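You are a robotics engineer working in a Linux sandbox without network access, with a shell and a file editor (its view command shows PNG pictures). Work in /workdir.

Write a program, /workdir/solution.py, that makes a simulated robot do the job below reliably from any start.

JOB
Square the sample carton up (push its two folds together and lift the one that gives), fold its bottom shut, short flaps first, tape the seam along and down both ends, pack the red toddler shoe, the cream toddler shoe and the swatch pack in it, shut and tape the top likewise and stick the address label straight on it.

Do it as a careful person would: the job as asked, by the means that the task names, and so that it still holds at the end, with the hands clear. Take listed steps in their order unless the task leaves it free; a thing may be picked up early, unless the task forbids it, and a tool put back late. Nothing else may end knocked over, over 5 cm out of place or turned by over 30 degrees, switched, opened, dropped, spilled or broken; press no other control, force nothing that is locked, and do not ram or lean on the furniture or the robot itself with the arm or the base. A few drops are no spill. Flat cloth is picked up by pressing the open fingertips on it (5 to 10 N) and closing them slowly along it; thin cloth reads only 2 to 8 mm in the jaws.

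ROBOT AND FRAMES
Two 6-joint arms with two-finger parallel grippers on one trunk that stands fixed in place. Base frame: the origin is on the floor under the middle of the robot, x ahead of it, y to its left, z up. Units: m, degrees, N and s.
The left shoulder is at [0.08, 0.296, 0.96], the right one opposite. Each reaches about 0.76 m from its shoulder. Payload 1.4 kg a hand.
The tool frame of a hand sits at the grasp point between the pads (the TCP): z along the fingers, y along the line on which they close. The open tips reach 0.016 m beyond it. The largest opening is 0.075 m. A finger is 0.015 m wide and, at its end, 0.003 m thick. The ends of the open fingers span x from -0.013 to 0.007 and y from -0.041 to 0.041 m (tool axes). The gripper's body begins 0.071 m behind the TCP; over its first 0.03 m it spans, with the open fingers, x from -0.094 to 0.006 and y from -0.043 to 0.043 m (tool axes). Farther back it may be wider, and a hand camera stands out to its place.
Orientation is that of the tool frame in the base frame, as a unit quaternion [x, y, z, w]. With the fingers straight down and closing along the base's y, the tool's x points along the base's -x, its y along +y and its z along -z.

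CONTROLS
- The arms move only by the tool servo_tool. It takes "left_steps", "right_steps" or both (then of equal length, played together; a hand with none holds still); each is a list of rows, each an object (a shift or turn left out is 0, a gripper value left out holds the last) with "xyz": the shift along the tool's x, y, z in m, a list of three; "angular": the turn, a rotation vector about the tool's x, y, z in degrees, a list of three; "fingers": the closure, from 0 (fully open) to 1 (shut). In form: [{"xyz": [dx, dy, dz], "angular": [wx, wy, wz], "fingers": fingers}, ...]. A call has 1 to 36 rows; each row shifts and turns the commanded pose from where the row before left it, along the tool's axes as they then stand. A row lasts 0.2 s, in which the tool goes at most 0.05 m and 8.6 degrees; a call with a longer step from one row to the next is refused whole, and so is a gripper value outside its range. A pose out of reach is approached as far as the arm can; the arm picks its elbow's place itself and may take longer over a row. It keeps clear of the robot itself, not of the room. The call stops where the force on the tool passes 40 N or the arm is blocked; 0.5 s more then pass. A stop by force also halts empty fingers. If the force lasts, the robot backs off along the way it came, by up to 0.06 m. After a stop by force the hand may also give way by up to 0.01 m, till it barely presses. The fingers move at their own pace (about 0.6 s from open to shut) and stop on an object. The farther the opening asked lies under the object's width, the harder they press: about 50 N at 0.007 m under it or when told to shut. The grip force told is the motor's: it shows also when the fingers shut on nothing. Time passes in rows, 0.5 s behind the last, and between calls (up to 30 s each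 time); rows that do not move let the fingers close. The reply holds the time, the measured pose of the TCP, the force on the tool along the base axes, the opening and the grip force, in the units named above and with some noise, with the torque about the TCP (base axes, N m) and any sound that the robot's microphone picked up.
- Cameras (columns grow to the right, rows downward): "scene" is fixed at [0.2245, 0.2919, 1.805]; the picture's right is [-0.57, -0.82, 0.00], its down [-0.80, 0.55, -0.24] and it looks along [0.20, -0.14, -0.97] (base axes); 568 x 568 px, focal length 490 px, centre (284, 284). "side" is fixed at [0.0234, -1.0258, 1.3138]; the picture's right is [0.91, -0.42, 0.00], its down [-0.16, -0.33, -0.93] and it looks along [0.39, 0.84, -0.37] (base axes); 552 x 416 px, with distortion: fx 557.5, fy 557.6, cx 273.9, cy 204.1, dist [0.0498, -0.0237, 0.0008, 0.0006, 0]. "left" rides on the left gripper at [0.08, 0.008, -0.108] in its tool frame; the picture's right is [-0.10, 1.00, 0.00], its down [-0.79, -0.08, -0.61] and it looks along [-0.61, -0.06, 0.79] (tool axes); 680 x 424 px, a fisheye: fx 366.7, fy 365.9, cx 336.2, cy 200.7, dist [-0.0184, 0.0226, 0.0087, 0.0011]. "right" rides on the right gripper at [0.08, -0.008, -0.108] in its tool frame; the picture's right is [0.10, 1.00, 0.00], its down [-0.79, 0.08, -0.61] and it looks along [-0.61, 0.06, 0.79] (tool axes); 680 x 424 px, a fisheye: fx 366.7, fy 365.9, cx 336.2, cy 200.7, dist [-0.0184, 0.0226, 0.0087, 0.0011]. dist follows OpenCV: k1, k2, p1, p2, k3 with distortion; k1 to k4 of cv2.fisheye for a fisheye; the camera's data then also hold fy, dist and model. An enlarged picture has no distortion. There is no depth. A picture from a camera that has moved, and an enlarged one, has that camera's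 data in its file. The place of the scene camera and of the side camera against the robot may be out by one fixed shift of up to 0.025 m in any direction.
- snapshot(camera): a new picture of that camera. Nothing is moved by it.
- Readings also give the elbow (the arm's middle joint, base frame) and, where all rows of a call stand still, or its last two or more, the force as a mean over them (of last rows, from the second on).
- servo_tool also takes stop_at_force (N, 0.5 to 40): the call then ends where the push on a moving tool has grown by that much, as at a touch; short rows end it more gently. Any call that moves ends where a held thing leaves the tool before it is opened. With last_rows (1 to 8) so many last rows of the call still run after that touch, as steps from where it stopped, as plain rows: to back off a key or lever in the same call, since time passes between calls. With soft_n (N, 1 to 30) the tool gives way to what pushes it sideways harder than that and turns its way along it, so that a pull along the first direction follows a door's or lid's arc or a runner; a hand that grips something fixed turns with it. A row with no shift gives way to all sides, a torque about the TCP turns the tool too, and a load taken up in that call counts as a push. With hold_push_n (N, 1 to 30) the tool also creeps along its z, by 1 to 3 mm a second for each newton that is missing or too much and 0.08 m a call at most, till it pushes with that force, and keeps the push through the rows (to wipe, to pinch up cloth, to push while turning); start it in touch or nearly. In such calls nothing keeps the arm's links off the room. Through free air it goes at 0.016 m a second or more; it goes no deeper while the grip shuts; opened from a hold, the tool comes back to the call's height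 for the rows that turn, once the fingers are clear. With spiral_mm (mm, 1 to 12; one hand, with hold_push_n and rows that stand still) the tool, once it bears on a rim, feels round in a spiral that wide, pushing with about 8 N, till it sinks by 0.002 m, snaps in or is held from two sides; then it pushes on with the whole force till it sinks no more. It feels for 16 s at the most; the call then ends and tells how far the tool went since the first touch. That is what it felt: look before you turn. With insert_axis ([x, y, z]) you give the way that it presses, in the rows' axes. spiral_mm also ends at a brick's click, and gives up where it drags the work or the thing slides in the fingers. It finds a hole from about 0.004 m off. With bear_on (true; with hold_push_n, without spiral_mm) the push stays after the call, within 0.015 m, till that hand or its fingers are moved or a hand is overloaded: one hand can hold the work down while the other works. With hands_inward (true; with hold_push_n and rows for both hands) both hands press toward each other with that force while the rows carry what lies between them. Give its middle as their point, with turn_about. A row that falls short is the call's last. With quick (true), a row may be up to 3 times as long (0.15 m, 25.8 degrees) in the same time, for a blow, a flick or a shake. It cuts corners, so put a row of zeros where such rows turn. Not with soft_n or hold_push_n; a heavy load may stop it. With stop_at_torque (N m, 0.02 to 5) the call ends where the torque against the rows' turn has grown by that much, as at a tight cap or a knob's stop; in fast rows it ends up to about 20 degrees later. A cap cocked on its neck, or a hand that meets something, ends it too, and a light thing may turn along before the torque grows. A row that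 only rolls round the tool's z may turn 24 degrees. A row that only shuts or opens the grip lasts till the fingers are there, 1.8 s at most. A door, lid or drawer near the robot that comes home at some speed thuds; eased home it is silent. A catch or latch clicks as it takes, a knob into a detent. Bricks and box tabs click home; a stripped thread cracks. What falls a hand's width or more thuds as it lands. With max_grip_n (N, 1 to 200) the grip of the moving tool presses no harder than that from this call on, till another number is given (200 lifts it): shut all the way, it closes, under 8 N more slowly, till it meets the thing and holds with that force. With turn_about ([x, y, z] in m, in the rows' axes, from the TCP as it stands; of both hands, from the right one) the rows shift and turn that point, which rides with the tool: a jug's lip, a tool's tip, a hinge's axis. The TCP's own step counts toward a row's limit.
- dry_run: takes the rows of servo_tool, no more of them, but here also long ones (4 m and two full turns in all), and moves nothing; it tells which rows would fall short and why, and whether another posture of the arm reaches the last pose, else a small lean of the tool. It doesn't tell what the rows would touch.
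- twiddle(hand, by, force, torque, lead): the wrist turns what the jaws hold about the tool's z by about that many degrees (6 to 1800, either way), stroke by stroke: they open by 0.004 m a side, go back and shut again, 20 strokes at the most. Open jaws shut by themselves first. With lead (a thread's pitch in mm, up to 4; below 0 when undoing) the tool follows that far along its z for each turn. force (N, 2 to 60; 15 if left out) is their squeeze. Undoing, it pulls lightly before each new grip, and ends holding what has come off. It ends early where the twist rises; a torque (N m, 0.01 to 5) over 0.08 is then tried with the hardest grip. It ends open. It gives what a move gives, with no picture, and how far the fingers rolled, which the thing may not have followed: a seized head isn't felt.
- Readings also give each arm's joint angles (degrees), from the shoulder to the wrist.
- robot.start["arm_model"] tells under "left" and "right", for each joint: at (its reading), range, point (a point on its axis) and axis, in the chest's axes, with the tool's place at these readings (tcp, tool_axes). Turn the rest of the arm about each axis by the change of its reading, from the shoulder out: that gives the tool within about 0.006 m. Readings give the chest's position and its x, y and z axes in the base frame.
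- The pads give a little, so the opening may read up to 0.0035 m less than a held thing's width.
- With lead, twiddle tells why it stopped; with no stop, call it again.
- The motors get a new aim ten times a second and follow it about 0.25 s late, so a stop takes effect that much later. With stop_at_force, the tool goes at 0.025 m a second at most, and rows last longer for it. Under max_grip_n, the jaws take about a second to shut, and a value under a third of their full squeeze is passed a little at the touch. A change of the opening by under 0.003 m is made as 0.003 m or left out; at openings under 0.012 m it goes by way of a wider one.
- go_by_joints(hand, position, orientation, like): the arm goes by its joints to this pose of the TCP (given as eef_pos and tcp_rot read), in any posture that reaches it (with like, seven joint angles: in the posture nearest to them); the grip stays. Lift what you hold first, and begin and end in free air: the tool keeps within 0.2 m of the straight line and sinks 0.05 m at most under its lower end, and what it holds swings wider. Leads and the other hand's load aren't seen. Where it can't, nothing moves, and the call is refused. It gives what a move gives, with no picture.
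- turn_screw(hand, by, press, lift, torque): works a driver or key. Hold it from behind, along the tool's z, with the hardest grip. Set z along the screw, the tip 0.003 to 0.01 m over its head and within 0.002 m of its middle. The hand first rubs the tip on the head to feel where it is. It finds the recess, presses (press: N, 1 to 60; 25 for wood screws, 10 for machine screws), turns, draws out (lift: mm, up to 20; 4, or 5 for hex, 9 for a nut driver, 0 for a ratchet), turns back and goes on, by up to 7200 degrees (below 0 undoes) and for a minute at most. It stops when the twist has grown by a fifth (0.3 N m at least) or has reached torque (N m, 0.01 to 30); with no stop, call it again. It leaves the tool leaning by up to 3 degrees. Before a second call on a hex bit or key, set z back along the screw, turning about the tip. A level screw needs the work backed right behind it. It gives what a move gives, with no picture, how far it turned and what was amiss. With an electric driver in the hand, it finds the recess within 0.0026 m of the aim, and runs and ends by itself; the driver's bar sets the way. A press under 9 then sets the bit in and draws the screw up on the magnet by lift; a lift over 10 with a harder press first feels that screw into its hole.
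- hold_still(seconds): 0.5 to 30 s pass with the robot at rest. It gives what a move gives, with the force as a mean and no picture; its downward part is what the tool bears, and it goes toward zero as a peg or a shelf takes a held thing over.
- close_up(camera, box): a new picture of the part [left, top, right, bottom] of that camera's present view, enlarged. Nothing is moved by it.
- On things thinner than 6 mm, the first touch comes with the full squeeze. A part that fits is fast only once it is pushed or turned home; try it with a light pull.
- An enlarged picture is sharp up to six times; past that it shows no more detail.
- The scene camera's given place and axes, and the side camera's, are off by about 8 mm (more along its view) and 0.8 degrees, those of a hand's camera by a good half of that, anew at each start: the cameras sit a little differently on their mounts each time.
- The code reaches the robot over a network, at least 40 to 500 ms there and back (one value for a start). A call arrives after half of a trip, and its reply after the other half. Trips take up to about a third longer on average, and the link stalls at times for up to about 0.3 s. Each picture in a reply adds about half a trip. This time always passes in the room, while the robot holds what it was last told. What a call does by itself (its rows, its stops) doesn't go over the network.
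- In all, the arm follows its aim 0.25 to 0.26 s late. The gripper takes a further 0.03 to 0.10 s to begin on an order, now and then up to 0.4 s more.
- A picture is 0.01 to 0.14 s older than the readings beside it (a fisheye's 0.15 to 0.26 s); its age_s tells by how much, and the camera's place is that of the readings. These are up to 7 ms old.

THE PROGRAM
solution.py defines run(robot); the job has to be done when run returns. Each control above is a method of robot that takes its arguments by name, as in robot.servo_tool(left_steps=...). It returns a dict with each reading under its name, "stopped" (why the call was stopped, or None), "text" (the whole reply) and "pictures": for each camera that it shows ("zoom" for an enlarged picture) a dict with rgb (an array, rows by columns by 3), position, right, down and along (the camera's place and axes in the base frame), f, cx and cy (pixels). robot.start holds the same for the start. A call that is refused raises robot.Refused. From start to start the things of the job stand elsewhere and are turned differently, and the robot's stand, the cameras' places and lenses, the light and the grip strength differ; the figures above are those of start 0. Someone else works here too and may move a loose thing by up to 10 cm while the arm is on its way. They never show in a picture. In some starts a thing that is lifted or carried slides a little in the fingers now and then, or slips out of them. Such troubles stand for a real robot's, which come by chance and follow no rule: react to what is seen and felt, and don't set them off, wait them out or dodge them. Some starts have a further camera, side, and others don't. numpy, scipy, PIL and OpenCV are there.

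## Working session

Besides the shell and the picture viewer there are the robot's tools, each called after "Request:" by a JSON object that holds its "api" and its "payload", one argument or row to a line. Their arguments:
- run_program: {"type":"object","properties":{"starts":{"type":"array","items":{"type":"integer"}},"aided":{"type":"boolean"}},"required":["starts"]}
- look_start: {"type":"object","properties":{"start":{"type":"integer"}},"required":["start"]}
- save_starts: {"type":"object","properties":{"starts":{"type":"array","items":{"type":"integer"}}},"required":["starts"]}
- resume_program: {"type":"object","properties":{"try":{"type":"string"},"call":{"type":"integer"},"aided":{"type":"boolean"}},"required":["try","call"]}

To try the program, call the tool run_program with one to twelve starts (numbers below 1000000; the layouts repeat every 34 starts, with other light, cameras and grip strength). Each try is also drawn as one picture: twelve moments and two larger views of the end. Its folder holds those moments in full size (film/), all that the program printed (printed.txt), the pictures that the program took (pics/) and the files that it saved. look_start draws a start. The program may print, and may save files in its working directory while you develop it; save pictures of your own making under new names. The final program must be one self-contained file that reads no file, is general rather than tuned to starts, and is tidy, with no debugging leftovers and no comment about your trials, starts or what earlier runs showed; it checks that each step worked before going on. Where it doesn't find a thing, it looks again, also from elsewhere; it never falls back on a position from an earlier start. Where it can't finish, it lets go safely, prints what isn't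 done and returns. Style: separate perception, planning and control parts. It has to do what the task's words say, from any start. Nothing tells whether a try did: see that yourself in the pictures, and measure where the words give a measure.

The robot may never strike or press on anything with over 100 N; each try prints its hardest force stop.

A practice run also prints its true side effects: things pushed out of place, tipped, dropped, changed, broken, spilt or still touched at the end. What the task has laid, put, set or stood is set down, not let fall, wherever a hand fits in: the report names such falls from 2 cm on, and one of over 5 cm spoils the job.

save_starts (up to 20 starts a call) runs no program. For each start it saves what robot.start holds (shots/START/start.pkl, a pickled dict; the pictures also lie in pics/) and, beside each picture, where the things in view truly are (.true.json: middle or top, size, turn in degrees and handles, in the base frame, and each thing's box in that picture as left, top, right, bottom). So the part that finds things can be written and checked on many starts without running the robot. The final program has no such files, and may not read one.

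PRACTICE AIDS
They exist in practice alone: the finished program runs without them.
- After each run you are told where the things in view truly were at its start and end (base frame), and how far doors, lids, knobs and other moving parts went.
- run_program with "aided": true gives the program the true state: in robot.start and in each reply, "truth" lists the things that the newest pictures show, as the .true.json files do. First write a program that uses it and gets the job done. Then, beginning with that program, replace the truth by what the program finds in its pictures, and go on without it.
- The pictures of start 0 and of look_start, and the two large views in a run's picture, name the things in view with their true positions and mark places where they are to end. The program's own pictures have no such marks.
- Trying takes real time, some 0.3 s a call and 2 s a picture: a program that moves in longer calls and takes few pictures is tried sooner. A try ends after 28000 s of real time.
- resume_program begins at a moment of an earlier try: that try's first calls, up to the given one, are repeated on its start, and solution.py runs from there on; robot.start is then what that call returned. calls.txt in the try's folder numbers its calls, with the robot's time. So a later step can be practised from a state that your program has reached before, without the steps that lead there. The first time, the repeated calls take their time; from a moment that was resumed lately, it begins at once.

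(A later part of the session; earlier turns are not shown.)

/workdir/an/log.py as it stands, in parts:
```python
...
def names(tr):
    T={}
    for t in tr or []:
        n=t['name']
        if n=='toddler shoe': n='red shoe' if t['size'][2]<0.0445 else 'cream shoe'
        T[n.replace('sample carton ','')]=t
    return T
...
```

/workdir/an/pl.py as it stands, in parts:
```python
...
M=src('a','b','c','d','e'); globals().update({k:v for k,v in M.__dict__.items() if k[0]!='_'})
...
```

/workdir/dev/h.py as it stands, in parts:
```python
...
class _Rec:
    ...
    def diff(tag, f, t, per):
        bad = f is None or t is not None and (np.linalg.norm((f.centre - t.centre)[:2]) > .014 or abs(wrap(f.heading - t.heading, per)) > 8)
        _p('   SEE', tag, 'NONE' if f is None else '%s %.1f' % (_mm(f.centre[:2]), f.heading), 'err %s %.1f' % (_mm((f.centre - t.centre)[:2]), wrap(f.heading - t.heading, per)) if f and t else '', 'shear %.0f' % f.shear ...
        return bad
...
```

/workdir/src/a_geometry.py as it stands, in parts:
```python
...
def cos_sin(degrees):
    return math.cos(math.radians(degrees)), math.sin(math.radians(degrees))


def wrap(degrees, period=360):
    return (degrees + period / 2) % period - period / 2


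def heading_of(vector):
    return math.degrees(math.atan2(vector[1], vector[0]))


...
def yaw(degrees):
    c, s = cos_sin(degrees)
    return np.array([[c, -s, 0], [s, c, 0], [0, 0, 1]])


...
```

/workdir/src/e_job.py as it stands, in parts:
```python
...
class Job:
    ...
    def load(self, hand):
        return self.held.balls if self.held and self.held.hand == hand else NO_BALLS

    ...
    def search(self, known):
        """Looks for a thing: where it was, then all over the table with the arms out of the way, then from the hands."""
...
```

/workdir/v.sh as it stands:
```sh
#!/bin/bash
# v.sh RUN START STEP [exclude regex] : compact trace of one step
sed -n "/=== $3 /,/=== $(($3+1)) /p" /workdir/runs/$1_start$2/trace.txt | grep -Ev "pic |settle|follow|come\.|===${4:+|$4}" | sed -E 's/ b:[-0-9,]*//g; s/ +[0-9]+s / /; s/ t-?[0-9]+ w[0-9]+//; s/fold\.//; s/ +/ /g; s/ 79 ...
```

Request:
{"api": "run_program", "payload": {
  "starts": [114,116,117,120,121,122],
  "aided": true
}}

```text
start 114: the program ran to its end; ended at 1374 s after 519 calls; force stops 0; side effects: none; picture: runs/068_start114/film.png
truly, at the start (base frame, m): sample carton middle [0.399, -0.018, 0.742], turned -79.0 degrees; toddler shoe middle [0.435, 0.33, 0.762], turned 5.0 degrees; sample carton inside top [0.356, -0.027, 0.828], turned -79.0 degrees; toddler shoe middle [0.308, 0.409, 0.763], turned 174.0 degrees; swatch pack middle [0.657, 0.311, 0.752], turned 22.0 degrees; address label middle [0.512, -0.409, 0.815], turned -92.0 degrees; red tape gun middle [0.428, 0.179, 0.769], turned 13.0 degrees; sample carton front bottom flap middle [0.307, -0.036, 0.742], turned to 0.0 degrees (shut 90.0, open 0.0); sample carton left bottom flap middle [0.304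, -0.001, 0.749], turned to 0.0 degrees (shut 90.0, open 0.0); sample carton back bottom flap middle [0.34, -0.203, 0.752], turned to 0.0 degrees (shut 90.0, open 0.0); sample carton left wall middle [0.393, 0.016, 0.749], turned to 2.0 degrees (shut 90.0, open 0.0); sample carton right bottom flap middle [0.35, -0.237, 0.745], turned to -0.0 degrees (shut 90.0, open 0.0); sample carton left top flap middle [0.481, 0.033, 0.749], turned to 0.0 degrees (shut 90.0, open 0.0); sample carton back wall middle [0.432, -0.185, 0.752], turned to 178.0 degrees (shut 90.0, open 0.0); sample carton right wall middle [0.439, -0.22, 0.745], turned to 2.0 degrees (shut 90.0, open 0.0); sample carton front top flap middle [0.492, -0.001, 0.742], turned to 0.0 degrees (shut 90.0, open 0.0)
truly, at the end (base frame, m): sample carton middle [0.365, -0.07, 0.792], turned 62.0 degrees; toddler shoe middle [0.428, -0.061, 0.768], turned 58.0 degrees; sample carton inside top [0.441, -0.11, 0.748], turned 62.0 degrees; toddler shoe middle [0.484, -0.094, 0.768], turned -118.0 degrees; swatch pack middle [0.405, -0.181, 0.76], turned -117.0 degrees; address label middle [0.397, -0.091, 0.845], turned -26.0 degrees; cream jar middle [0.333, -0.801, 0.763], turned -87.0 degrees; sample carton left wall middle [0.385, -0.216, 0.792], turned to 88.7 degrees (shut 90.0, open 0.0); sample carton left top flap middle [0.405, -0.178, 0.839], turned to 89.9 degrees (shut 90.0, open 0.0)
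truly, parts that move: sample carton front bottom flap turns from 90 (shut) to 0 (open) degrees: 0 at the start, 0 to 90.9 on the way, 90 at the end; sample carton left bottom flap turns from 90 (shut) to 0 (open) degrees: 0 at the start, 0 to 157.4 on the way, 89.7 at the end; sample carton back bottom flap turns from 90 (shut) to 0 (open) degrees: 0 at the start, -3.6 to 90.7 on the way, 90 at the end; sample carton left wall turns from 90 (shut) to 0 (open) degrees: 2 at the start, 2 to 135 on the way, 88.7 at the end; sample carton right bottom flap turns from 90 (shut) to 0 (open) degrees: -0 at the start, -0 to 161.9 on the way, 89.7 at the end; sample carton left top flap turns from 90 (shut) to 0 (open) degrees: 0 at the start, -0.1 to 115.1 on the way, 89.9 at the end; sample carton back wall turns from 90 (shut) to 0 (open) degrees: 178 at the start, 45 to 178 on the way, 91.3 at the end; sample carton right wall turns from 90 (shut) to 0 (open) degrees: 2 at the start, 2 to 135 on the way, 88.7 at the end
done 1373.8

start 116: the program ran to its end; ended at 1806 s after 661 calls; force stops 0; side effects: none; picture: runs/068_start116/film.png
truly, at the start (base frame, m): toddler shoe middle [0.439, 0.289, 0.762], turned -5.0 degrees; sample carton inside top [0.427, -0.017, 0.828], turned -97.0 degrees; toddler shoe middle [0.571, 0.35, 0.763], turned 166.0 degrees; swatch pack middle [0.427, 0.465, 0.752], turned 52.0 degrees; address label middle [0.39, -0.406, 0.815], turned -97.0 degrees; label feeder middle [0.415, -0.409, 0.777], turned -97.0 degrees; sample carton right bottom flap middle [0.358, -0.215, 0.745], turned to -0.0 degrees (shut 90.0, open 0.0); sample carton back bottom flap middle [0.358, -0.18, 0.752], turned to 0.0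 degrees (shut 90.0, open 0.0); sample carton back wall middle [0.451, -0.191, 0.752], turned to 178.0 degrees (shut 90.0, open 0.0); sample carton back top flap middle [0.544, -0.203, 0.752], turned to 0.0 degrees (shut 90.0, open 0.0); cream jar middle [0.246, -0.786, 0.763], turned -97.0 degrees; buffing brush middle [0.318, -0.83, 0.761], turned -93.0 degrees
truly, at the end (base frame, m): sample carton middle [0.378, -0.076, 0.792], turned 63.0 degrees; toddler shoe middle [0.441, -0.064, 0.768], turned 59.0 degrees; sample carton inside top [0.455, -0.115, 0.748], turned 63.0 degrees; toddler shoe middle [0.494, -0.098, 0.768], turned -120.0 degrees; swatch pack middle [0.426, -0.189, 0.76], turned -115.0 degrees; address label middle [0.423, -0.088, 0.845], turned -30.0 degrees; label feeder middle [0.416, -0.409, 0.777], turned -97.0 degrees; cream jar middle [0.246, -0.786, 0.763], turned -97.0 degrees; sample carton left wall middle [0.401, -0.221, 0.792], turned to 88.2 degrees (shut 90.0, open 0.0); buffing brush middle [0.318, -0.83, 0.761], turned -93.0 degrees
truly, parts that move: sample carton right bottom flap turns from 90 (shut) to 0 (open) degrees: -0 at the start, -0 to 162 on the way, 89.7 at the end; sample carton back bottom flap turns from 90 (shut) to 0 (open) degrees: 0 at the start, -5.1 to 90.7 on the way, 90 at the end; sample carton back wall turns from 90 (shut) to 0 (open) degrees: 178 at the start, 45 to 178 on the way, 91.8 at the end; sample carton back top flap turns from 90 (shut) to 0 (open) degrees: 0 at the start, -1.9 to 90.3 on the way, 90.2 at the end; sample carton left bottom flap turns from 90 (shut) to 0 (open) degrees: 0 at the start, 0 to 162.1 on the way, 89.7 at the end; sample carton front bottom flap turns from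 90 (shut) to 0 (open) degrees: 0 at the start, 0 to 90.9 on the way, 90 at the end; sample carton left wall turns from 90 (shut) to 0 (open) degrees: 2 at the start, 2 to 135 on the way, 88.2 at the end; sample carton left top flap turns from 90 (shut) to 0 (open) degrees: 0 at the start, -0.5 to 116 on the way, 89.9 at the end
Trying again: a long flap stands up again.
Trying again: the tape does not run down the end.
Trying again: the roller has left the carton.
Trying again: the roller has left the carton.
done 1805.6

start 117: the program ran to its end; ended at 1498 s after 556 calls; force stops 0; side effects: none; picture: runs/068_start117/film.png
truly, at the start (base frame, m): toddler shoe middle [0.651, 0.368, 0.762], turned 7.0 degrees; sample carton inside top [0.323, -0.037, 0.828], turned -79.0 degrees; toddler shoe middle [0.297, 0.407, 0.763], turned 74.0 degrees; swatch pack middle [0.397, 0.338, 0.752], turned 37.0 degrees; address label middle [0.434, -0.396, 0.815], turned -118.0 degrees; sample carton left bottom flap middle [0.272, -0.011, 0.749], turned to 0.0 degrees (shut 90.0, open 0.0); sample carton front bottom flap middle [0.275, -0.046, 0.742], turned to 0.0 degrees (shut 90.0, open 0.0); sample carton left wall middle [0.36, 0.005, 0.749], turned to 2.0 degrees (shut 90.0, open 0.0); sample carton back bottom flap middle [0.306, -0.213, 0.752], turned to 0.0 degrees (shut 90.0, open 0.0); sample carton left top flap middle [0.449, 0.022, 0.749], turned to 0.0 degrees (shut 90.0, open 0.0); sample carton back wall middle [0.399, -0.196, 0.752], turned to 178.0 degrees (shut 90.0, open 0.0); sample carton front top flap middle [0.459, -0.012, 0.742], turned to 0.0 degrees (shut 90.0, open 0.0); sample carton right bottom flap middle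 [0.317, -0.247, 0.745], turned to -0.0 degrees (shut 90.0, open 0.0); sample carton back top flap middle [0.491, -0.179, 0.752], turned to 0.0 degrees (shut 90.0, open 0.0); red tape gun middle [0.445, 0.153, 0.769], turned 7.0 degrees
truly, at the end (base frame, m): sample carton middle [0.358, -0.073, 0.792], turned 65.0 degrees; toddler shoe middle [0.422, -0.05, 0.768], turned 68.0 degrees; sample carton inside top [0.437, -0.11, 0.748], turned 65.0 degrees; toddler shoe middle [0.478, -0.075, 0.769], turned 64.0 degrees; swatch pack middle [0.414, -0.184, 0.76], turned -107.0 degrees; address label middle [0.396, -0.101, 0.845], turned -31.0 degrees; label feeder middle [0.457, -0.408, 0.777], turned -118.0 degrees; cream jar middle [0.241, -0.803, 0.763], turned -93.0 degrees; sample carton left wall middle [0.387, -0.22, 0.792], turned to 89.7 degrees (shut 90.0, open 0.0); sample carton left top flap middle [0.405, -0.181, 0.839], turned to 89.9 degrees (shut 90.0, open 0.0)
truly, parts that move: sample carton left bottom flap turns from 90 (shut) to 0 (open) degrees: 0 at the start, -0.1 to 158.1 on the way, 89.7 at the end; sample carton front bottom flap turns from 90 (shut) to 0 (open) degrees: 0 at the start, 0 to 91 on the way, 90 at the end; sample carton left wall turns from 90 (shut) to 0 (open) degrees: 2 at the start, 2 to 135 on the way, 89.7 at the end; sample carton back bottom flap turns from 90 (shut) to 0 (open) degrees: 0 at the start, -14.5 to 91 on the way, 90 at the end; sample carton left top flap turns from 90 (shut) to 0 (open) degrees: 0 at the start, -0.1 to 116.3 on the way, 89.9 at the end; sample carton back wall turns from 90 (shut) to 0 (open) degrees: 178 at the start, 45 to 178 on the way, 90.3 at the end; sample carton front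 top flap turns from 90 (shut) to 0 (open) degrees: 0 at the start, -2.8 to 90.3 on the way, 90.2 at the end; sample carton right bottom flap turns from 90 (shut) to 0 (open) degrees: -0 at the start, -0 to 160.8 on the way, 89.7 at the end
done 1497.5

start 120: the program ran to its end; ended at 1445 s after 515 calls; force stops 0; side effects: none; picture: runs/068_start120/film.png
truly, at the start (base frame, m): sample carton middle [0.472, -0.052, 0.742], turned -94.0 degrees; toddler shoe middle [0.422, 0.257, 0.762], turned -2.0 degrees; sample carton inside top [0.428, -0.049, 0.828], turned -94.0 degrees; toddler shoe middle [0.508, 0.386, 0.763], turned 136.0 degrees; swatch pack middle [0.637, 0.3, 0.752], turned -94.0 degrees; address label middle [0.413, -0.439, 0.815], turned -94.0 degrees; label feeder middle [0.439, -0.441, 0.777], turned -94.0 degrees; sample carton right bottom flap middle [0.37, -0.251, 0.745], turned to -0.0 degrees (shut 90.0, open 0.0); sample carton back bottom flap middle [0.368, -0.216, 0.752], turned to 0.0 degrees (shut 90.0, open 0.0); sample carton back wall middle [0.462, -0.222, 0.752], turned to 178.0 degrees (shut 90.0, open 0.0); sample carton right top flap middle [0.549, -0.263, 0.745], turned to -0.0 degrees (shut 90.0, open 0.0); sample carton back top flap middle [0.555, -0.228, 0.752], turned to 0.0 degrees (shut 90.0, open 0.0)
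truly, at the end (base frame, m): sample carton middle [0.345, -0.102, 0.792], turned 67.0 degrees; toddler shoe middle [0.406, -0.092, 0.768], turned 64.0 degrees; sample carton inside top [0.425, -0.136, 0.748], turned 67.0 degrees; toddler shoe middle [0.464, -0.125, 0.768], turned -116.0 degrees; swatch pack middle [0.392, -0.21, 0.76], turned 72.0 degrees; address label middle [0.388, -0.128, 0.845], turned -23.0 degrees; label feeder middle [0.439, -0.441, 0.777], turned -93.0 degrees; sample carton left wall middle [0.376, -0.25, 0.792], turned to 91.4 degrees (shut 90.0, open 0.0); sample carton left top flap middle [0.394, -0.211, 0.839], turned to 89.9 degrees (shut 90.0, open 0.0); cream jar middle [0.291, -0.827, 0.763], turned -94.0 degrees
truly, parts that move: sample carton right bottom flap turns from 90 (shut) to 0 (open) degrees: -0 at the start, -0 to 167.7 on the way, 89.7 at the end; sample carton back bottom flap turns from 90 (shut) to 0 (open) degrees: 0 at the start, -5.4 to 90.5 on the way, 90 at the end; sample carton back wall turns from 90 (shut) to 0 (open) degrees: 178 at the start, 45 to 178 on the way, 88.6 at the end; sample carton right top flap turns from 90 (shut) to 0 (open) degrees: -0 at the start, -1.9 to 115.7 on the way, 89.9 at the end; sample carton back top flap turns from 90 (shut) to 0 (open) degrees: 0 at the start, -1.5 to 90.3 on the way, 90.1 at the end; sample carton left bottom flap turns from 90 (shut) to 0 (open) degrees: 0 at the start, 0 to 154.9 on the way, 89.7 at the end; sample carton front bottom flap turns from 90 (shut) to 0 (open) degrees: 0 at the start, 0 to 90.6 on the way, 90 at the end; sample carton left wall turns from 90 (shut) to 0 (open) degrees: 2 at the start, 2 to 135 on the way, 91.4 at the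 end
done 1444.4

start 121: the program ran to its end; ended at 1499 s after 574 calls; force stops 0; side effects: none; picture: runs/068_start121/film.png
truly, at the start (base frame, m): toddler shoe middle [0.409, 0.349, 0.762], turned 2.0 degrees; sample carton inside top [0.442, 0.053, 0.828], turned -116.0 degrees; toddler shoe middle [0.435, 0.478, 0.763], turned -149.0 degrees; swatch pack middle [0.58, 0.446, 0.752], turned 51.0 degrees; address label middle [0.394, -0.405, 0.815], turned -66.0 degrees; label feeder middle [0.418, -0.394, 0.777], turned -66.0 degrees; sample carton right wall middle [0.393, -0.152, 0.745], turned to 2.0 degrees (shut 90.0, open 0.0); sample carton right bottom flap middle [0.312, -0.112, 0.745], turned to -0.0 degrees (shut 90.0, open 0.0); sample carton back wall middle [0.408, -0.12, 0.752], turned to 178.0 degrees (shut 90.0, open 0.0); sample carton back top flap middle [0.493, -0.16, 0.752], turned to 0.0 degrees (shut 90.0, open 0.0); sample carton back bottom flap middle [0.324, -0.079, 0.752], turned to 0.0 degrees (shut 90.0, open 0.0); cream jar middle [0.3, -0.753, 0.763], turned -91.0 degrees; buffing brush middle [0.376, -0.79, 0.761], turned -87.0 degrees
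truly, at the end (base frame, m): sample carton middle [0.337, -0.071, 0.792], turned 63.0 degrees; toddler shoe middle [0.404, -0.055, 0.768], turned 61.0 degrees; sample carton inside top [0.414, -0.11, 0.748], turned 63.0 degrees; toddler shoe middle [0.461, -0.09, 0.768], turned -119.0 degrees; swatch pack middle [0.38, -0.177, 0.76], turned -117.0 degrees; address label middle [0.383, -0.095, 0.845], turned -34.0 degrees; label feeder middle [0.418, -0.394, 0.777], turned -66.0 degrees; cream jar middle [0.3, -0.753, 0.763], turned -91.0 degrees; sample carton left wall middle [0.36, -0.218, 0.792], turned to 88.9 degrees (shut 90.0, open 0.0); buffing brush middle [0.376, -0.79, 0.761], turned -87.0 degrees; cream jar middle [0.298, -0.833, 0.763], turned -91.0 degrees; sample carton left top flap middle [0.379, -0.179, 0.839], turned to 89.9 degrees (shut 90.0, open 0.0)
truly, parts that move: sample carton right wall turns from 90 (shut) to 0 (open) degrees: 2 at the start, 2 to 135 on the way, 88.9 at the end; sample carton right bottom flap turns from 90 (shut) to 0 (open) degrees: -0 at the start, -0 to 157.6 on the way, 89.7 at the end; sample carton back wall turns from 90 (shut) to 0 (open) degrees: 178 at the start, 45 to 178 on the way, 91.1 at the end; sample carton back top flap turns from 90 (shut) to 0 (open) degrees: 0 at the start, -3.5 to 90.3 on the way, 90.2 at the end; sample carton back bottom flap turns from 90 (shut) to 0 (open) degrees: 0 at the start, -3.2 to 90.7 on the way, 90 at the end; sample carton front bottom flap turns from 90 (shut) to 0 (open) degrees: 0 at the start, 0 to 90.8 on the way, 90 at the end; sample carton left bottom flap turns from 90 (shut) to 0 (open) degrees: 0 at the start, 0 to 164.5 on the way, 89.7 at the end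; sample carton left wall turns from 90 (shut) to 0 (open) degrees: 2 at the start, 2 to 135 on the way, 88.9 at the end
Trying again: stopped in row 7 (right hand): the arm was blocked; the commanded pose is now the measured one.
Trying again: the fingers do not get round the swatch pack.
Trying again: the fingers do not get round the swatch pack.
Trying again: the fingers do not get round the swatch pack.
Trying again: the fingers do not get round the swatch pack.
Trying again: the fingers do not get round the swatch pack.
done 1498.4

start 122: the program ran to its end; ended at 1559 s after 516 calls; force stops 0; side effects: none; picture: runs/068_start122/film.png
truly, at the start (base frame, m): toddler shoe middle [0.519, 0.392, 0.762], turned 8.0 degrees; sample carton inside top [0.47, -0.065, 0.828], turned -85.0 degrees; toddler shoe middle [0.484, 0.291, 0.763], turned -10.0 degrees; swatch pack middle [0.629, 0.284, 0.752], turned -14.0 degrees; address label middle [0.343, -0.423, 0.815], turned -115.0 degrees; label feeder middle [0.366, -0.434, 0.777], turned -115.0 degrees; sample carton right bottom flap middle [0.444, -0.274, 0.745], turned to -0.0 degrees (shut 90.0, open 0.0); sample carton back bottom flap middle [0.437, -0.239, 0.752], turned to 0.0 degrees (shut 90.0, open 0.0); sample carton back wall middle [0.53, -0.231, 0.752], turned to 178.0 degrees (shut 90.0, open 0.0)
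truly, at the end (base frame, m): sample carton middle [0.394, -0.127, 0.792], turned 109.0 degrees; toddler shoe middle [0.432, -0.08, 0.768], turned 102.0 degrees; sample carton inside top [0.477, -0.099, 0.748], turned 109.0 degrees; toddler shoe middle [0.492, -0.056, 0.779], turned 108.0 degrees; swatch pack middle [0.504, -0.166, 0.76], turned -71.0 degrees; address label middle [0.437, -0.117, 0.845], turned 22.0 degrees; label feeder middle [0.366, -0.434, 0.777], turned -115.0 degrees; cream jar middle [0.282, -0.847, 0.763], turned -96.0 degrees
truly, parts that move: sample carton right bottom flap turns from 90 (shut) to 0 (open) degrees: -0 at the start, -0 to 154.6 on the way, 89.7 at the end; sample carton back bottom flap turns from 90 (shut) to 0 (open) degrees: 0 at the start, -9 to 90.9 on the way, 90 at the end; sample carton back wall turns from 90 (shut) to 0 (open) degrees: 178 at the start, 45 to 178 on the way, 89.3 at the end; sample carton left bottom flap turns from 90 (shut) to 0 (open) degrees: 0 at the start, 0 to 171.1 on the way, 89.7 at the end; sample carton front bottom flap turns from 90 (shut) to 0 (open) degrees: 0 at the start, 0 to 90.7 on the way, 90 at the end; sample carton left wall turns from 90 (shut) to 0 (open) degrees: 2 at the start, 2 to 135 on the way, 90.7 at the end; sample carton left top flap turns from 90 (shut) to 0 (open) degrees: 0 at the start, -0.7 to 113.3 on the way, 89.9 at the end; sample carton front top flap turns from 90 (shut) to 0 (open) degrees: 0 at the start, 0 to 90.3 on the way, 90 at the end
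done 1557.5
```

```bash
cd /workdir && grep -n "===\|!!" runs/068_start116/trace.txt | cut -c1-80 | sed -n 4,14p; W=125 ./v.sh 068 116 5 "handle|SEE|draw_back" | head -70; sed -n '/^def tape_phases/,/^def plan_pack/p' src/c_planning.py
```

```text
78:=== 3 fold the short bottom flaps (call 65, real 145s)
99:=== 4 fold the long bottom flaps (call 82, real 208s)
114:!! Trying again: a long flap stands up again.
140:=== 5 tape the bottom (call 115, real 294s)
286:!! Trying again: the tape does not run down the end.
312:!! Trying again: the roller has left the carton.
347:!! Trying again: the roller has left the carton.
398:=== 6 lay the carton down (call 354, real 1084s)
410:=== 7 stand it on its bottom (call 363, real 1108s)
422:=== 8 pack the swatch pack (call 372, real 1132s)
460:=== 9 turn the free end to the right (call 405, real 1217s)
 PLAN strain 0.02
130 use_gun.HOLD r[-5 1 -1]f15 c[405 -118 876] h-94 t:0,0,-,0 
133 grasp.GRASP l[2 1 0] c[405 -117 876] h-94 t:0,0,-,- 
134 grip left 0.000 -> 0.0219 ('red tape gun', True, 'in tool', '[-42 18 14]', 'at', '[512 171 769]', 6.0, 0)
136 lift.use_gun.LIFT l[-3 1 0] H[-40 17 17] 
140 L l[0 0 2]f10 t:-,0,-,0 H[-57 20 9] rip
141 L l[7 2 3]f10 H[-58 20 9] rip rip
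142 L l[6 4 1]f10 t:-,0,0,0 H[-60 21 9] rip rip
143 L l[0 1 0] H[-60 17 9] 
144 L l[5 7 -4]f7 r[-4 1 -1]f17 H[-56 13 9] rip
145 L l[2 7 -10]f7 H[-57 14 9] 
146 L l[1 7 -13]f7 H[-57 14 9] rip
147 L l[2 7 -12]f7 H[-56 15 9] rip
148 L l[3 7 -11]f7 H[-56 14 9] 
149 L.EASE l[2 2 -5] r[-4 2 -1]f15 H[-59 17 9] 
150 L.CUT l[0 -2 -1] H[-61 19 9] snap
151 L.GO l[-1 0 -5] H[-59 17 9] 
155 put_back l[0 -1 -1] t:0,0,-,- H[-42 17 15] 
156 grip left 0.055 -> 0.0547 ('red tape gun', True, 'in tool', '[-49 15 9]', 'at', '[509 163 769]', 2.0, 0)
157 release l[3 -3 9] 
158 use_gun.RELEASE r[1 1 1] 
 PLAN strain 0.15
191 use_gun.HOLD r[6 4 -1]f15 c[407 -115 876] h86 t:0,-,2,0 
195 grasp.GRASP l[1 -2 -2] c[408 -115 876] h86 t:0,0,-,- 
198 grip left 0.000 -> 0.0219 ('red tape gun', True, 'in tool', '[-48 19 12]', 'at', '[509 164 769]', 1.0, 0)
200 lift.use_gun.LIFT l[-3 3 3] H[-47 17 14] 
203 L l[0 0 -2]f10 c[407 -115 876] h86 t:0,-,-,0 H[-61 18 6] rip
204 L l[6 2 0]f10 H[-63 20 6] rip
205 L l[6 1 -1]f10 c[407 -114 876] h86 t:0,-,2,0 H[-65 19 6] rip rip
206 L l[-2 -1 -4] c[408 -115 876] h86 H[-66 16 6] 
207 L l[1 4 -8]f8 r[5 3 -2]f17 c[407 -114 876] h86 H[-62 13 6] 
208 L l[-2 5 -16]f8 c[408 -115 876] h86 H[-62 13 6] rip
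209 L l[-2 5 -14]f8 c[407 -114 876] h86 H[-61 14 6] rip
210 L l[-1 4 -15]f8 H[-62 14 5] 
211 L l[-1 4 -15]f8 H[-61 14 6] 
212 L.EASE l[-2 1 -11] r[5 4 -1]f15 H[-65 17 5] 
213 L.CUT l[-1 -5 -4] H[-65 19 6] snap
214 L.GO l[-2 -2 -9] H[-64 16 5] 
219 L l[3 3 -1]f10 c[408 -115 876] h86 t:0,-,-,0 H[-60 19 7] rip
220 L l[5 3 0]f10 H[-63 20 5] rip rip
221 L l[5 0 0]f10 t:0,-,2,0 H[-64 20 5] rip rip
222 L l[-2 -2 -2] H[-66 17 6] 
223 L l[34 36 -23]f8 r[5 2 -2]f17 H[-65 15 7] snap
224 L l[4 3 -6] H[-66 15 6] 
225 L l[-3 -3 -1] H[-67 16 6] 
226 L.EASE l[1 -2 -2] r[5 4 -1]f15 c[408 -114 876] h86 t:0,-,2,-1 H[-64 16 5] 
227 L.CUT l[0 -4 0] H[-65 18 6] 
228 L.GO l[1 -3 -6] H[-64 16 5] 
231 L l[-1 1 0]f10 c[408 -115 876] h86 t:0,-,-,-1 H[-60 20 6] rip
232 L l[5 4 1]f10 H[-63 21 6] rip
233 L l[5 4 0]f10 c[408 -114 876] h86 t:0,-,2,-1 H[-65 20 6] rip rip
234 L l[-2 -2 1] H[-66 16 5] 
235 L l[2 3 -2]f8 r[5 2 -2]f17 H[-63 13 6] 
236 L l[-1 4 -8]f8 H[-62 14 6] rip
237 L l[-1 4 -9]f8 H[-62 13 6] 
238 L l[1 5 -8]f8 H[-61 14 5] 
239 L l[1 4 -9]f8 H[-62 14 5] 
240 L.EASE l[-1 0 -7] r[5 4 -1]f15 H[-65 16 6] 
241 L.CUT l[0 -5 -1] H[-66 19 7] snap
242 L.GO l[-1 -2 -4] H[-65 17 6] 
247 put_back l[4 1 5] c[409 -115 876] h86 t:0,0,-,- H[-49 18 12] 
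248 grip left 0.055 -> 0.0547 ('red tape gun', True, 'in tool', '[-49 18 12]', 'at', '[510 163 769]', 1.0, 0)
249 release l[4 -3 11] 
250 use_gun.RELEASE r[2 -1 -2] c[408 -115 876] h86 
!! Trying again: the tape does not run down the end.
 PLAN strain 0.09
260 use_gun.HOLD r[4 4 -1]f15 c[409 -115 876] h86 t:0,-,3,-1 
265 grasp.GRASP l[2 0 1] c[410 -115 876] h86 t:0,0,-,- 
266 grip left 0.000 -> 0.0219 ('red tape gun', True, 'in tool', '[-44 18 13]', 'at', '[510 164 769]', 1.0, 0)
268 lift.use_gun.LIFT l[-4 1 1] H[-41 17 15] 
def tape_phases(carton, tilt, top_angle, leg_angle, lean, along):
    """The right hand holds the flaps down; the roller runs from past the seam's middle to the left end and down the wall."""
    out = -carton.along

    def holder(up, opening, force, against=0):
        return Aim(carton.spot(along, 0, carton.top + up), hand_axes(carton, 'right', 0, lean, 90), opening, out * against - UP * force)

    def roller(run, up, angle, push=ZERO):
        c, s = cos_sin(angle)
        head, side = -UP * c - out * s, UP * s - out * c
        point = carton.spot(-run, SEAM_SWAY if run < LENGTH / 2 else LEG_SWAY, carton.top + up)
        return gun_aim(tilt, point, np.column_stack([head, side, np.cross(head, side)]), Gun.ROLLER, push=push)

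    radius = Gun.ROLLER_RADIUS
    wall = LENGTH / 2 + BOARD + radius
    return {'come': {'right': [holder(0.09, FULL_OPENING, 0), holder(0.055, FULL_OPENING, 0)]},
            'hold': {'right': [holder(0.03, FULL_OPENING, 0), holder(0.015, 0.064, 7), holder(0.002, 0.056, 15)]},
            'over': {'left': [roller(0.03, 0.07, top_angle + 4), roller(-0.02, 0.035, top_angle)]},
            'press': {'left': [roller(-0.02, radius, top_angle), roller(-0.02, radius, top_angle, -UP * 10)]},
            'seam': {'left': [roller(0.045, radius, top_angle, -UP * 10)]},
            'end': {'left': [roller(0.119, radius, top_angle, -UP * 10)]},
            'round': {'left': [roller(0.119, radius + 0.002, top_angle), roller(wall + 0.024, radius + 0.002, leg_angle),
                               roller(wall + 0.024, -0.003, leg_angle)]},
            'lean': {'left': [roller(wall, -0.003, leg_angle, -out * force) for force in (0, 8)],
                     'right': [holder(0.002, 0.056, 15), holder(0.002, 0.056, 17, 5)]},
            'leg': {'left': [roller(wall, -depth, leg_angle, -out * 8) for depth in (0.016, 0.03, 0.044, 0.057)]},
            'ease': {'left': [roller(wall, -0.057, leg_angle)], 'right': [holder(0.002, 0.056, 15)]},
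            'cut': {'left': [roller(wall + 0.02, -0.057, leg_angle), roller(0.26, -0.04, leg_angle + 6)]},
            'go': {'left': [roller(0.25, 0.03, leg_angle + 8)]},
            'release': {'right': [holder(0.002, 0.056, 0), holder(0.05, 0.056, 0)]}}


def plan_tape(carton, bench, movable=False):
    """Its result is the fingers' tilt on the gun, and the maker of the taping phases for any tilt."""
    def build(carton, tilt, **values):
        maker = partial(tape_phases, carton, **values)
        *taping, release = maker(tilt).items()
        phases = dict([*taping, *gun_phases(bench.things['gun'], tilt).items(), release])
        return Stroke(phases, replace(carton, upper=SHUT).boxes(), load=Hold.at(GUN_GRIP, tilt).balls(GUN_BALLS), result=(tilt, maker))

    return tune(build, carton, bench, movable, ['gun'], tilt=(18, 21, 38, 2), top_angle=(42, 62, 76), leg_angle=(45, 62, 76),
                lean=(20, 38, 48), along=(0.07, 0.085, 0.1))


# --- Packing ---

def plan_pack(carton, bench, name, spot, heelward, movable=False):
```

```bash
cd /workdir; cat an/legs.py; W=125 ./v.sh 068 116 5 "handle|SEE|draw_back" | sed -n 71,112p
```

```text
"""per strip: gun angle from the vertical, lateral offset and yaw on the seam and on the leg; sounds per call"""
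from pl import *
import re,glob
H={}; exec(open('../dev/h.py').read().split('def _true_carton')[1].split('def _mm')[0].join(['def _true_carton','']),M.__dict__,H)
R=[]
for d in sorted(glob.glob('../runs/%s_start*'%sys.argv[1])):
    L=load(d[8:]); c0=L[0][1]['call']; tr=[l for l in open(d+'/trace.txt') if re.search(r'roll\.',l)]
    T={};C=[];c=None
    for e in L:
        t=names(e[2].get('truth')); T.update(t); c=H['_true_carton'](T,set(t)) or c; C.append(c)
    S=[]
    for l in tr:
        i=int(l.split()[0])
        if 'PRESS' in l: S.append([])
        g=names(L[i-c0][2].get('truth')).get('red tape gun'); c=C[i-c0]; h=wrap(heading_of(c[2][:,0])+90,180)-90
        snd=''.join({'rip':'r','snap':'S'}.get(w,'') for w in l.split()) or '.'
        if g:
            a=90-(math.degrees(math.asin(min(1,np.diff(g['foot_top_z'])[0]/.3315)))-22.15); dy=wrap(g['yaw']-h,180); cs=cos_sin(a)
            S[-1].append((i,a,(g['centre']-c[1])@yaw(h)[:,1]*1000+dy*2,dy,g['tilt']-90,snd,(g['centre'][2]-.141*cs[0]-.05*cs[1]-c[1][2]-.0523)*1000))
        else: S[-1].append((i,0,0,0,0,snd,0))
    for s in S:
        if len(s)>8: R.append((s[6][1],'%s:%s:%d top %d %d/%d,%d leg %d %d/%d,%d z%d %s'%(d[9:11],d[17:],s[0][0],*s[2][1:5],*s[6][1:5],s[4][6],' '.join(x[5] for x in s))))
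for _,l in sorted(R):
    if len(sys.argv)>2 or 'S' in l or l.split(' z')[1].count('r')<8: print(l)
print(len(R),np.percentile([r[0] for r in R],(10,50,90)))
273 L l[4 2 1]f10 c[409 -115 876] h86 t:0,-,-,-1 H[-57 20 9] rip
274 L l[5 -1 2]f10 H[-59 20 7] rip rip
275 L l[61 -51 125]f10 H[-61 12 9] rip rip snap
!! Trying again: the roller has left the carton.
280 put_back l[2 2 1] c[407 -115 876] h86 t:0,0,-,- H[-45 18 13] 
281 grip left 0.055 -> 0.0547 ('red tape gun', True, 'in tool', '[-50 16 9]', 'at', '[509 162 769]', 1.0, 0)
282 release l[3 0 9] 
 PLAN strain 0.14
291 use_gun.HOLD r[3 7 -2]f15 t:0,-,1,0 
296 grasp.GRASP l[4 1 1] c[408 -115 876] h86 t:0,0,-,- 
298 grip left 0.000 -> 0.0219 ('red tape gun', True, 'in tool', '[-42 17 14]', 'at', '[509 163 769]', 1.0, 0)
300 lift.use_gun.LIFT l[-4 -1 1] H[-39 17 17] 
305 L l[3 -2 2]f10 c[407 -115 876] h86 t:0,-,-,0 H[-53 20 9] rip
306 L l[8 0 3]f10 H[-56 21 9] rip rip
307 L l[70 -54 134]f10 H[-59 12 10] rip rip snap
!! Trying again: the roller has left the carton.
312 put_back l[2 1 -1] c[405 -114 876] h86 t:0,0,-,- H[-42 19 15] 
313 grip left 0.055 -> 0.0547 ('red tape gun', True, 'in tool', '[-48 18 7]', 'at', '[506 164 769]', 2.0, 0)
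314 release l[5 -4 12] 
 PLAN strain 0.29
321 use_gun.HOLD r[1 3 -2]f15 c[407 -114 876] h86 t:0,-,2,0 
326 grasp.GRASP l[2 -1 2] t:0,0,-,- 
329 grip left 0.000 -> 0.0219 ('red tape gun', True, 'in tool', '[-47 17 12]', 'at', '[507 166 769]', 1.0, 0)
331 lift.use_gun.LIFT l[-3 0 -1] H[-45 17 14] 
335 L l[1 1 0]f10 t:0,-,-,0 H[-60 20 7] rip
336 L l[4 1 1]f10 H[-63 21 6] rip rip
337 L l[4 -1 1]f10 t:0,-,2,0 H[-63 21 6] rip rip
338 L l[-4 -3 -4] H[-65 17 5] 
339 L l[2 5 -7]f8 r[1 1 -2]f17 H[-62 13 6] 
340 L l[0 6 -12]f8 H[-61 14 6] rip
341 L l[0 6 -13]f8 H[-61 15 5] rip
342 L l[-1 6 -14]f8 H[-61 14 6] rip
343 L l[0 7 -13]f8 H[-60 15 5] 
344 L.EASE l[-2 1 -12] r[1 3 -1]f15 H[-65 16 5] 
345 L.CUT l[-3 -6 -1] H[-65 18 6] snap
346 L.GO l[-3 -3 -9] H[-64 16 5] 
349 put_back l[3 -1 3] t:0,0,-,- H[-47 17 12] 
350 grip left 0.055 -> 0.0547 ('red tape gun', True, 'in tool', '[-50 16 9]', 'at', '[510 164 769]', 2.0, 0)
351 release l[3 -4 10] 
352 use_gun.RELEASE r[0 1 0] 
```

```bash
cd /workdir && cat > an/ends.py <<'E'
"""per strip: true run of the roller at END, lag on the leg, true leg depths and rips"""
from pl import *
import re,glob,pickle
H={}; exec(open('../dev/h.py').read().split('def _true_carton')[1].split('def _mm')[0].join(['def _true_carton','']),M.__dict__,H)
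def one(d):
    L=load(d[8:]); c0=L[0][1]['call']; T={};C=[];c=None
    for e in L:
        t=names(e[2].get('truth')); T.update(t); c=H['_true_carton'](T,set(t)) or c; C.append(c)
    S=[]
    for l in open(d+'/trace.txt'):
        if '!!' in l and S: S[-1]['msg']=S[-1].get('msg') or l[17:45].strip()
        if '===' in l and S: S[-1].setdefault('msg','-')
        if not re.search(r'roll\.',l): continue
        i=int(l.split()[0])
        if not S or i>S[-1]['calls'][-1][0]+2: S.append({'run':d[9:11]+':'+d[17:],'calls':[]})
        g=names(L[i-c0][2].get('truth')).get('red tape gun'); c=C[i-c0]; h=wrap(heading_of(c[2][:,0])+90,180)-90
        lag=np.array(list(map(int,re.search(r' l\[(.*?)\]',l)[1].split())))@yaw(h)*[-1,1,1]; p=None; a=0
        if g:
            a=90-(math.degrees(math.asin(min(1,np.diff(g['foot_top_z'])[0]/.3315)))-22.15); cs=cos_sin(a)
            r=g['centre']+yaw(g['yaw'])@[.141*cs[1]-.05*cs[0],0,-.141*cs[0]-.05*cs[1]]
            p=((r-c[1])@yaw(h)*[-1,1,1]-[0,0,.0523])*1000
        S[-1]['calls'].append((i,lag,p,a,l.count('rip'),'snap' in l))
    return S
if __name__=='__main__':
    from multiprocessing import Pool
    R=sum(Pool(2).map(one,[d for r in sys.argv[1:] for d in sorted(glob.glob('../runs/%s_start*'%r))]),[]); pickle.dump(R,open('ends.pkl','wb'))
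    last=None
    for s in R:
        c=s['calls']
        if len(c)<3 or c[1][2] is None: continue
        if s['run']!=last: print('\n'+s['run'],end=' '); last=s['run']
        e=c[2][2] if c[2][2] is not None else [0,0,0]
        print('| e%d'%(e[0] if len(c)>3 else c[1][2][0]+74),end=' ')
        if len(c)>7 and c[-1][2] is not None and c[4][2] is not None: print('w%d z%d..%d r%d'%(c[6][1][0],c[4][2][2],c[-1][2][2],sum(x[4] for x in c[4:])),end=' ')
        else: print('X',end=' ')
        if s.get('msg','-')!='-': print(s['msg'][4:24],end=' ')
E
cd an && python3 ends.py 064 068
```

```text
(no output)
```

```bash
cd /workdir && sed -n '/^27[345] /p' runs/068_start116/trace.txt | cut -c1-60; sed -i "s/re.search(r'roll\\\\.',l)/re.search(r'roll\\\\.|lay_strip +l',l)/" an/ends.py; cd an; python3 ends.py 064 068
```

```text
273  746s lay_strip                l[4 2 1]f10 c[409 -115 87
274  749s lay_strip                l[5 -1 2]f10 c[409 -115 8
275  753s lay_strip                l[61 -51 125]f10 c[409 -1

64:104 | e-19 w-1 z11..-55 r15 | e39 w4 z-4..-6 r4 | e-22 w0 z11..-76 r15 | e-19 w4 z12..-68 r13 | e-26 w-1 z11..-66 r17 | e-21 w4 z10..-66 r15 
64:105 | e-24 w-2 z11..-61 r16 | e-22 w1 z11..-58 r12 | e31 w0 z-9..-64 r11 | e-28 w2 z12..-66 r19 
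64:106 | e-21 w1 z11..-66 r17 | e-26 w1 z11..-65 r17 tape does not cover  | e28 w3 z-1..-58 r10 | e-24 w0 z11..-69 r17 | e-22 w1 z11..-70 r14  the fingers held ha 
64:107 | e-20 w-1 z11..-56 r15 | e-24 w-3 z11..-61 r15 | e35 w4 z-13..-60 r11 | e30 w1 z-11..-63 r10 
64:108 | e38 w1 z-9..-59 r9 | e41 w5 z-8..-57 r9 | e-21 w1 z12..-59 r16 | e-23 w-1 z12..-60 r16 
64:109 | e38 w2 z-4..-63 r9 | e41 w2 z-6..-60 r9 | e-25 w-3 z12..-88 r20 | e32 w4 z-11..-79 r12  the fingers held ha 
64:110 | e-25 w1 z10..-66 r17 | e-27 w-4 z10..-67 r14  the fingers held ha 
64:111 | e39 w2 z-3..-5 r5 | e-23 w-2 z11..-86 r8 | e-26 w-2 z11..-69 r15 | e-26 w-2 z12..-91 r12 | e-26 w-1 z11..-80 r18 | e-33 w-2 z11..-73 r19 | e-27 w0 z11..-69 r17 | e-29 w-1 z12..-62 r18 
64:112 | e-24 w-3 z11..-62 r15 | e-24 w-1 z11..-59 r15 | e-27 w-2 z11..-63 r19 | e-25 w-1 z12..-65 r19 
64:89 | e-17 w-1 z11..-67 r16 | e-18 w0 z10..-69 r18 | e-16 w-2 z12..-77 r18 | e-17 w0 z12..-79 r20 
64:98 | e-17 w0 z11..-69 r16 | e-14 w1 z11..-65 r16 | e38 w9 z-9..-74 r11 | e42 w10 z-10..-68 r10 
64:99 | e30 w0 z-12..-65 r10 | e-25 w-1 z10..-67 r17 | e-27 w-2 z11..-62 r16 | e-27 w0 z12..-63 r19 
68:114 | e-28 w-4 z11..-64 r15 | e-30 w-4 z11..-67 r17 | e-24 w0 z12..-64 r15 | e-24 w-2 z12..-64 r18 
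68:116 | e-17 w7 z12..-54 r12 | e41 w4 z-4..-50 r8 | e-18 w-2 z12..-2 r10 | e39 w3 z-12..-59 r7 tape does not run do | e-16 X roller has left the  | e-10 X roller has left the  | e-18 w5 z12..-55 r12 | e-14 w-1 z12..-64 r17 | e-16 w-3 z12..-60 r17 
68:117 | e-29 w-3 z11..-58 r12 | e-16 w0 z11..-5 r10 | e-24 w-1 z11..-77 r15 | e-14 w-2 z11..-81 r17 | e-21 w4 z11..-72 r15 | e-26 w-3 z11..-68 r19 
68:120 | e-19 w-3 z11..-65 r16 | e-25 w-4 z11..-63 r16 | e-23 w-3 z11..-67 r18 | e-21 w0 z11..-62 r14 
68:121 | e34 w0 z-8..-61 r9 | e-18 w1 z11..-66 r16 | e-21 w2 z12..-61 r14 | e-20 w1 z11..-62 r15 
68:122 | e-15 w-4 z12..-62 r16 | e-13 w-1 z11..-60 r15 | e-15 w-1 z11..-63 r17 | e-12 w-1 z11..-60 r17 
```

```bash
cd /workdir/an && sed -i "s/lay_strip +l',l)/s lay_strip +l',l)/" ends.py; python3 ends.py 064 068
```

```text
64:104 | e112 w3 z-4..-55 r8 | e111 X | e107 w1 z-15..-76 r8 | e109 w5 z-20..-68 r9 | e102 w-1 z-19..-66 r10 | e103 w4 z-22..-66 r11 
64:105 | e108 w0 z-15..-61 r9 | e109 w1 z-12..-58 r8 | e104 w0 z-15..-64 r10 | e100 w-1 z-20..-66 r12 
64:106 | e97 w1 z-24..-66 r10 | e95 w0 z-27..-65 r10 tape does not cover  | e106 w2 z-19..-58 r9 | e107 w1 z-14..-69 r10 | e104 w1 z-15..-70 r10  the fingers held ha 
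64:107 | e114 w4 z-9..-56 r8 | e111 w3 z-11..-61 r8 | e106 w4 z-14..-60 r10 | e105 w2 z-14..-63 r9 
64:108 | e110 w1 z-13..-59 r8 | e114 w4 z-10..-57 r8 | e115 w5 z-11..-59 r9 | e115 w4 z-11..-60 r9 
64:109 | e108 w1 z-5..-63 r8 | e111 w2 z-3..-60 r8 | e100 w2 z-22..-88 r12 | e103 w5 z-16..-79 r11  the fingers held ha 
64:110 | e98 w-3 z-17..-66 r9 | e99 w-4 z-20..-67 r10  the fingers held ha 
64:111 | e109 X | e108 w-2 z-18..-86 r6 | e102 w-1 z-15..-69 r8 | e105 w-1 z-13..-91 r8 | e98 w0 z-26..-80 r10 | e94 w-7 z-23..-73 r12 | e95 w-1 z-29..-69 r10 | e93 w-6 z-21..-62 r11 
64:112 | e108 w-1 z-11..-62 r8 | e108 w-1 z-10..-59 r8 | e100 w0 z-20..-63 r11 | e101 w0 z-24..-65 r12 
64:89 | e101 w3 z-24..-67 r10 | e101 w1 z-23..-69 r10 | e106 w6 z-22..-77 r12 | e101 w4 z-21..-79 r12 
64:98 | e104 w8 z-29..-69 r10 | e105 w8 z-29..-65 r10 | e109 w11 z-14..-74 r10 | e112 w9 z-12..-68 r9 
64:99 | e100 w0 z-19..-65 r9 | e98 w-1 z-26..-67 r10 | e99 w-1 z-23..-62 r11 | e97 w0 z-25..-63 r11 
68:114 | e108 w0 z-16..-64 r8 | e107 w-3 z-20..-67 r10 | e105 w0 z-20..-64 r11 | e102 w0 z-25..-64 r11 
68:116 | e114 w7 z-8..-54 r8 | e115 w4 z-3..-50 r7 | e116 X | e112 w3 z-14..-59 r6 tape does not run do | e122 X roller has left the  | e122 X roller has left the  | e118 w5 z-9..-55 r8 | e110 w7 z-22..-64 r11 | e112 w7 z-21..-60 r10 
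68:117 | e103 w-2 z-9..-58 r8 | e108 X | e101 w-2 z-15..-77 r8 | e107 w8 z-31..-81 r11 | e97 w4 z-32..-72 r10 | e95 w0 z-28..-68 r11 
68:120 | e115 w1 z-16..-65 r9 | e111 w0 z-18..-63 r9 | e109 w0 z-17..-67 r11 | e108 w0 z-15..-62 r10 
68:121 | e105 w0 z-13..-61 r8 | e108 w4 z-19..-66 r9 | e106 w1 z-18..-61 r10 | e106 w2 z-19..-62 r11 
68:122 | e112 w6 z-16..-62 r9 | e110 w6 z-15..-60 r9 | e112 w8 z-20..-63 r10 | e112 w8 z-13..-60 r10 
```

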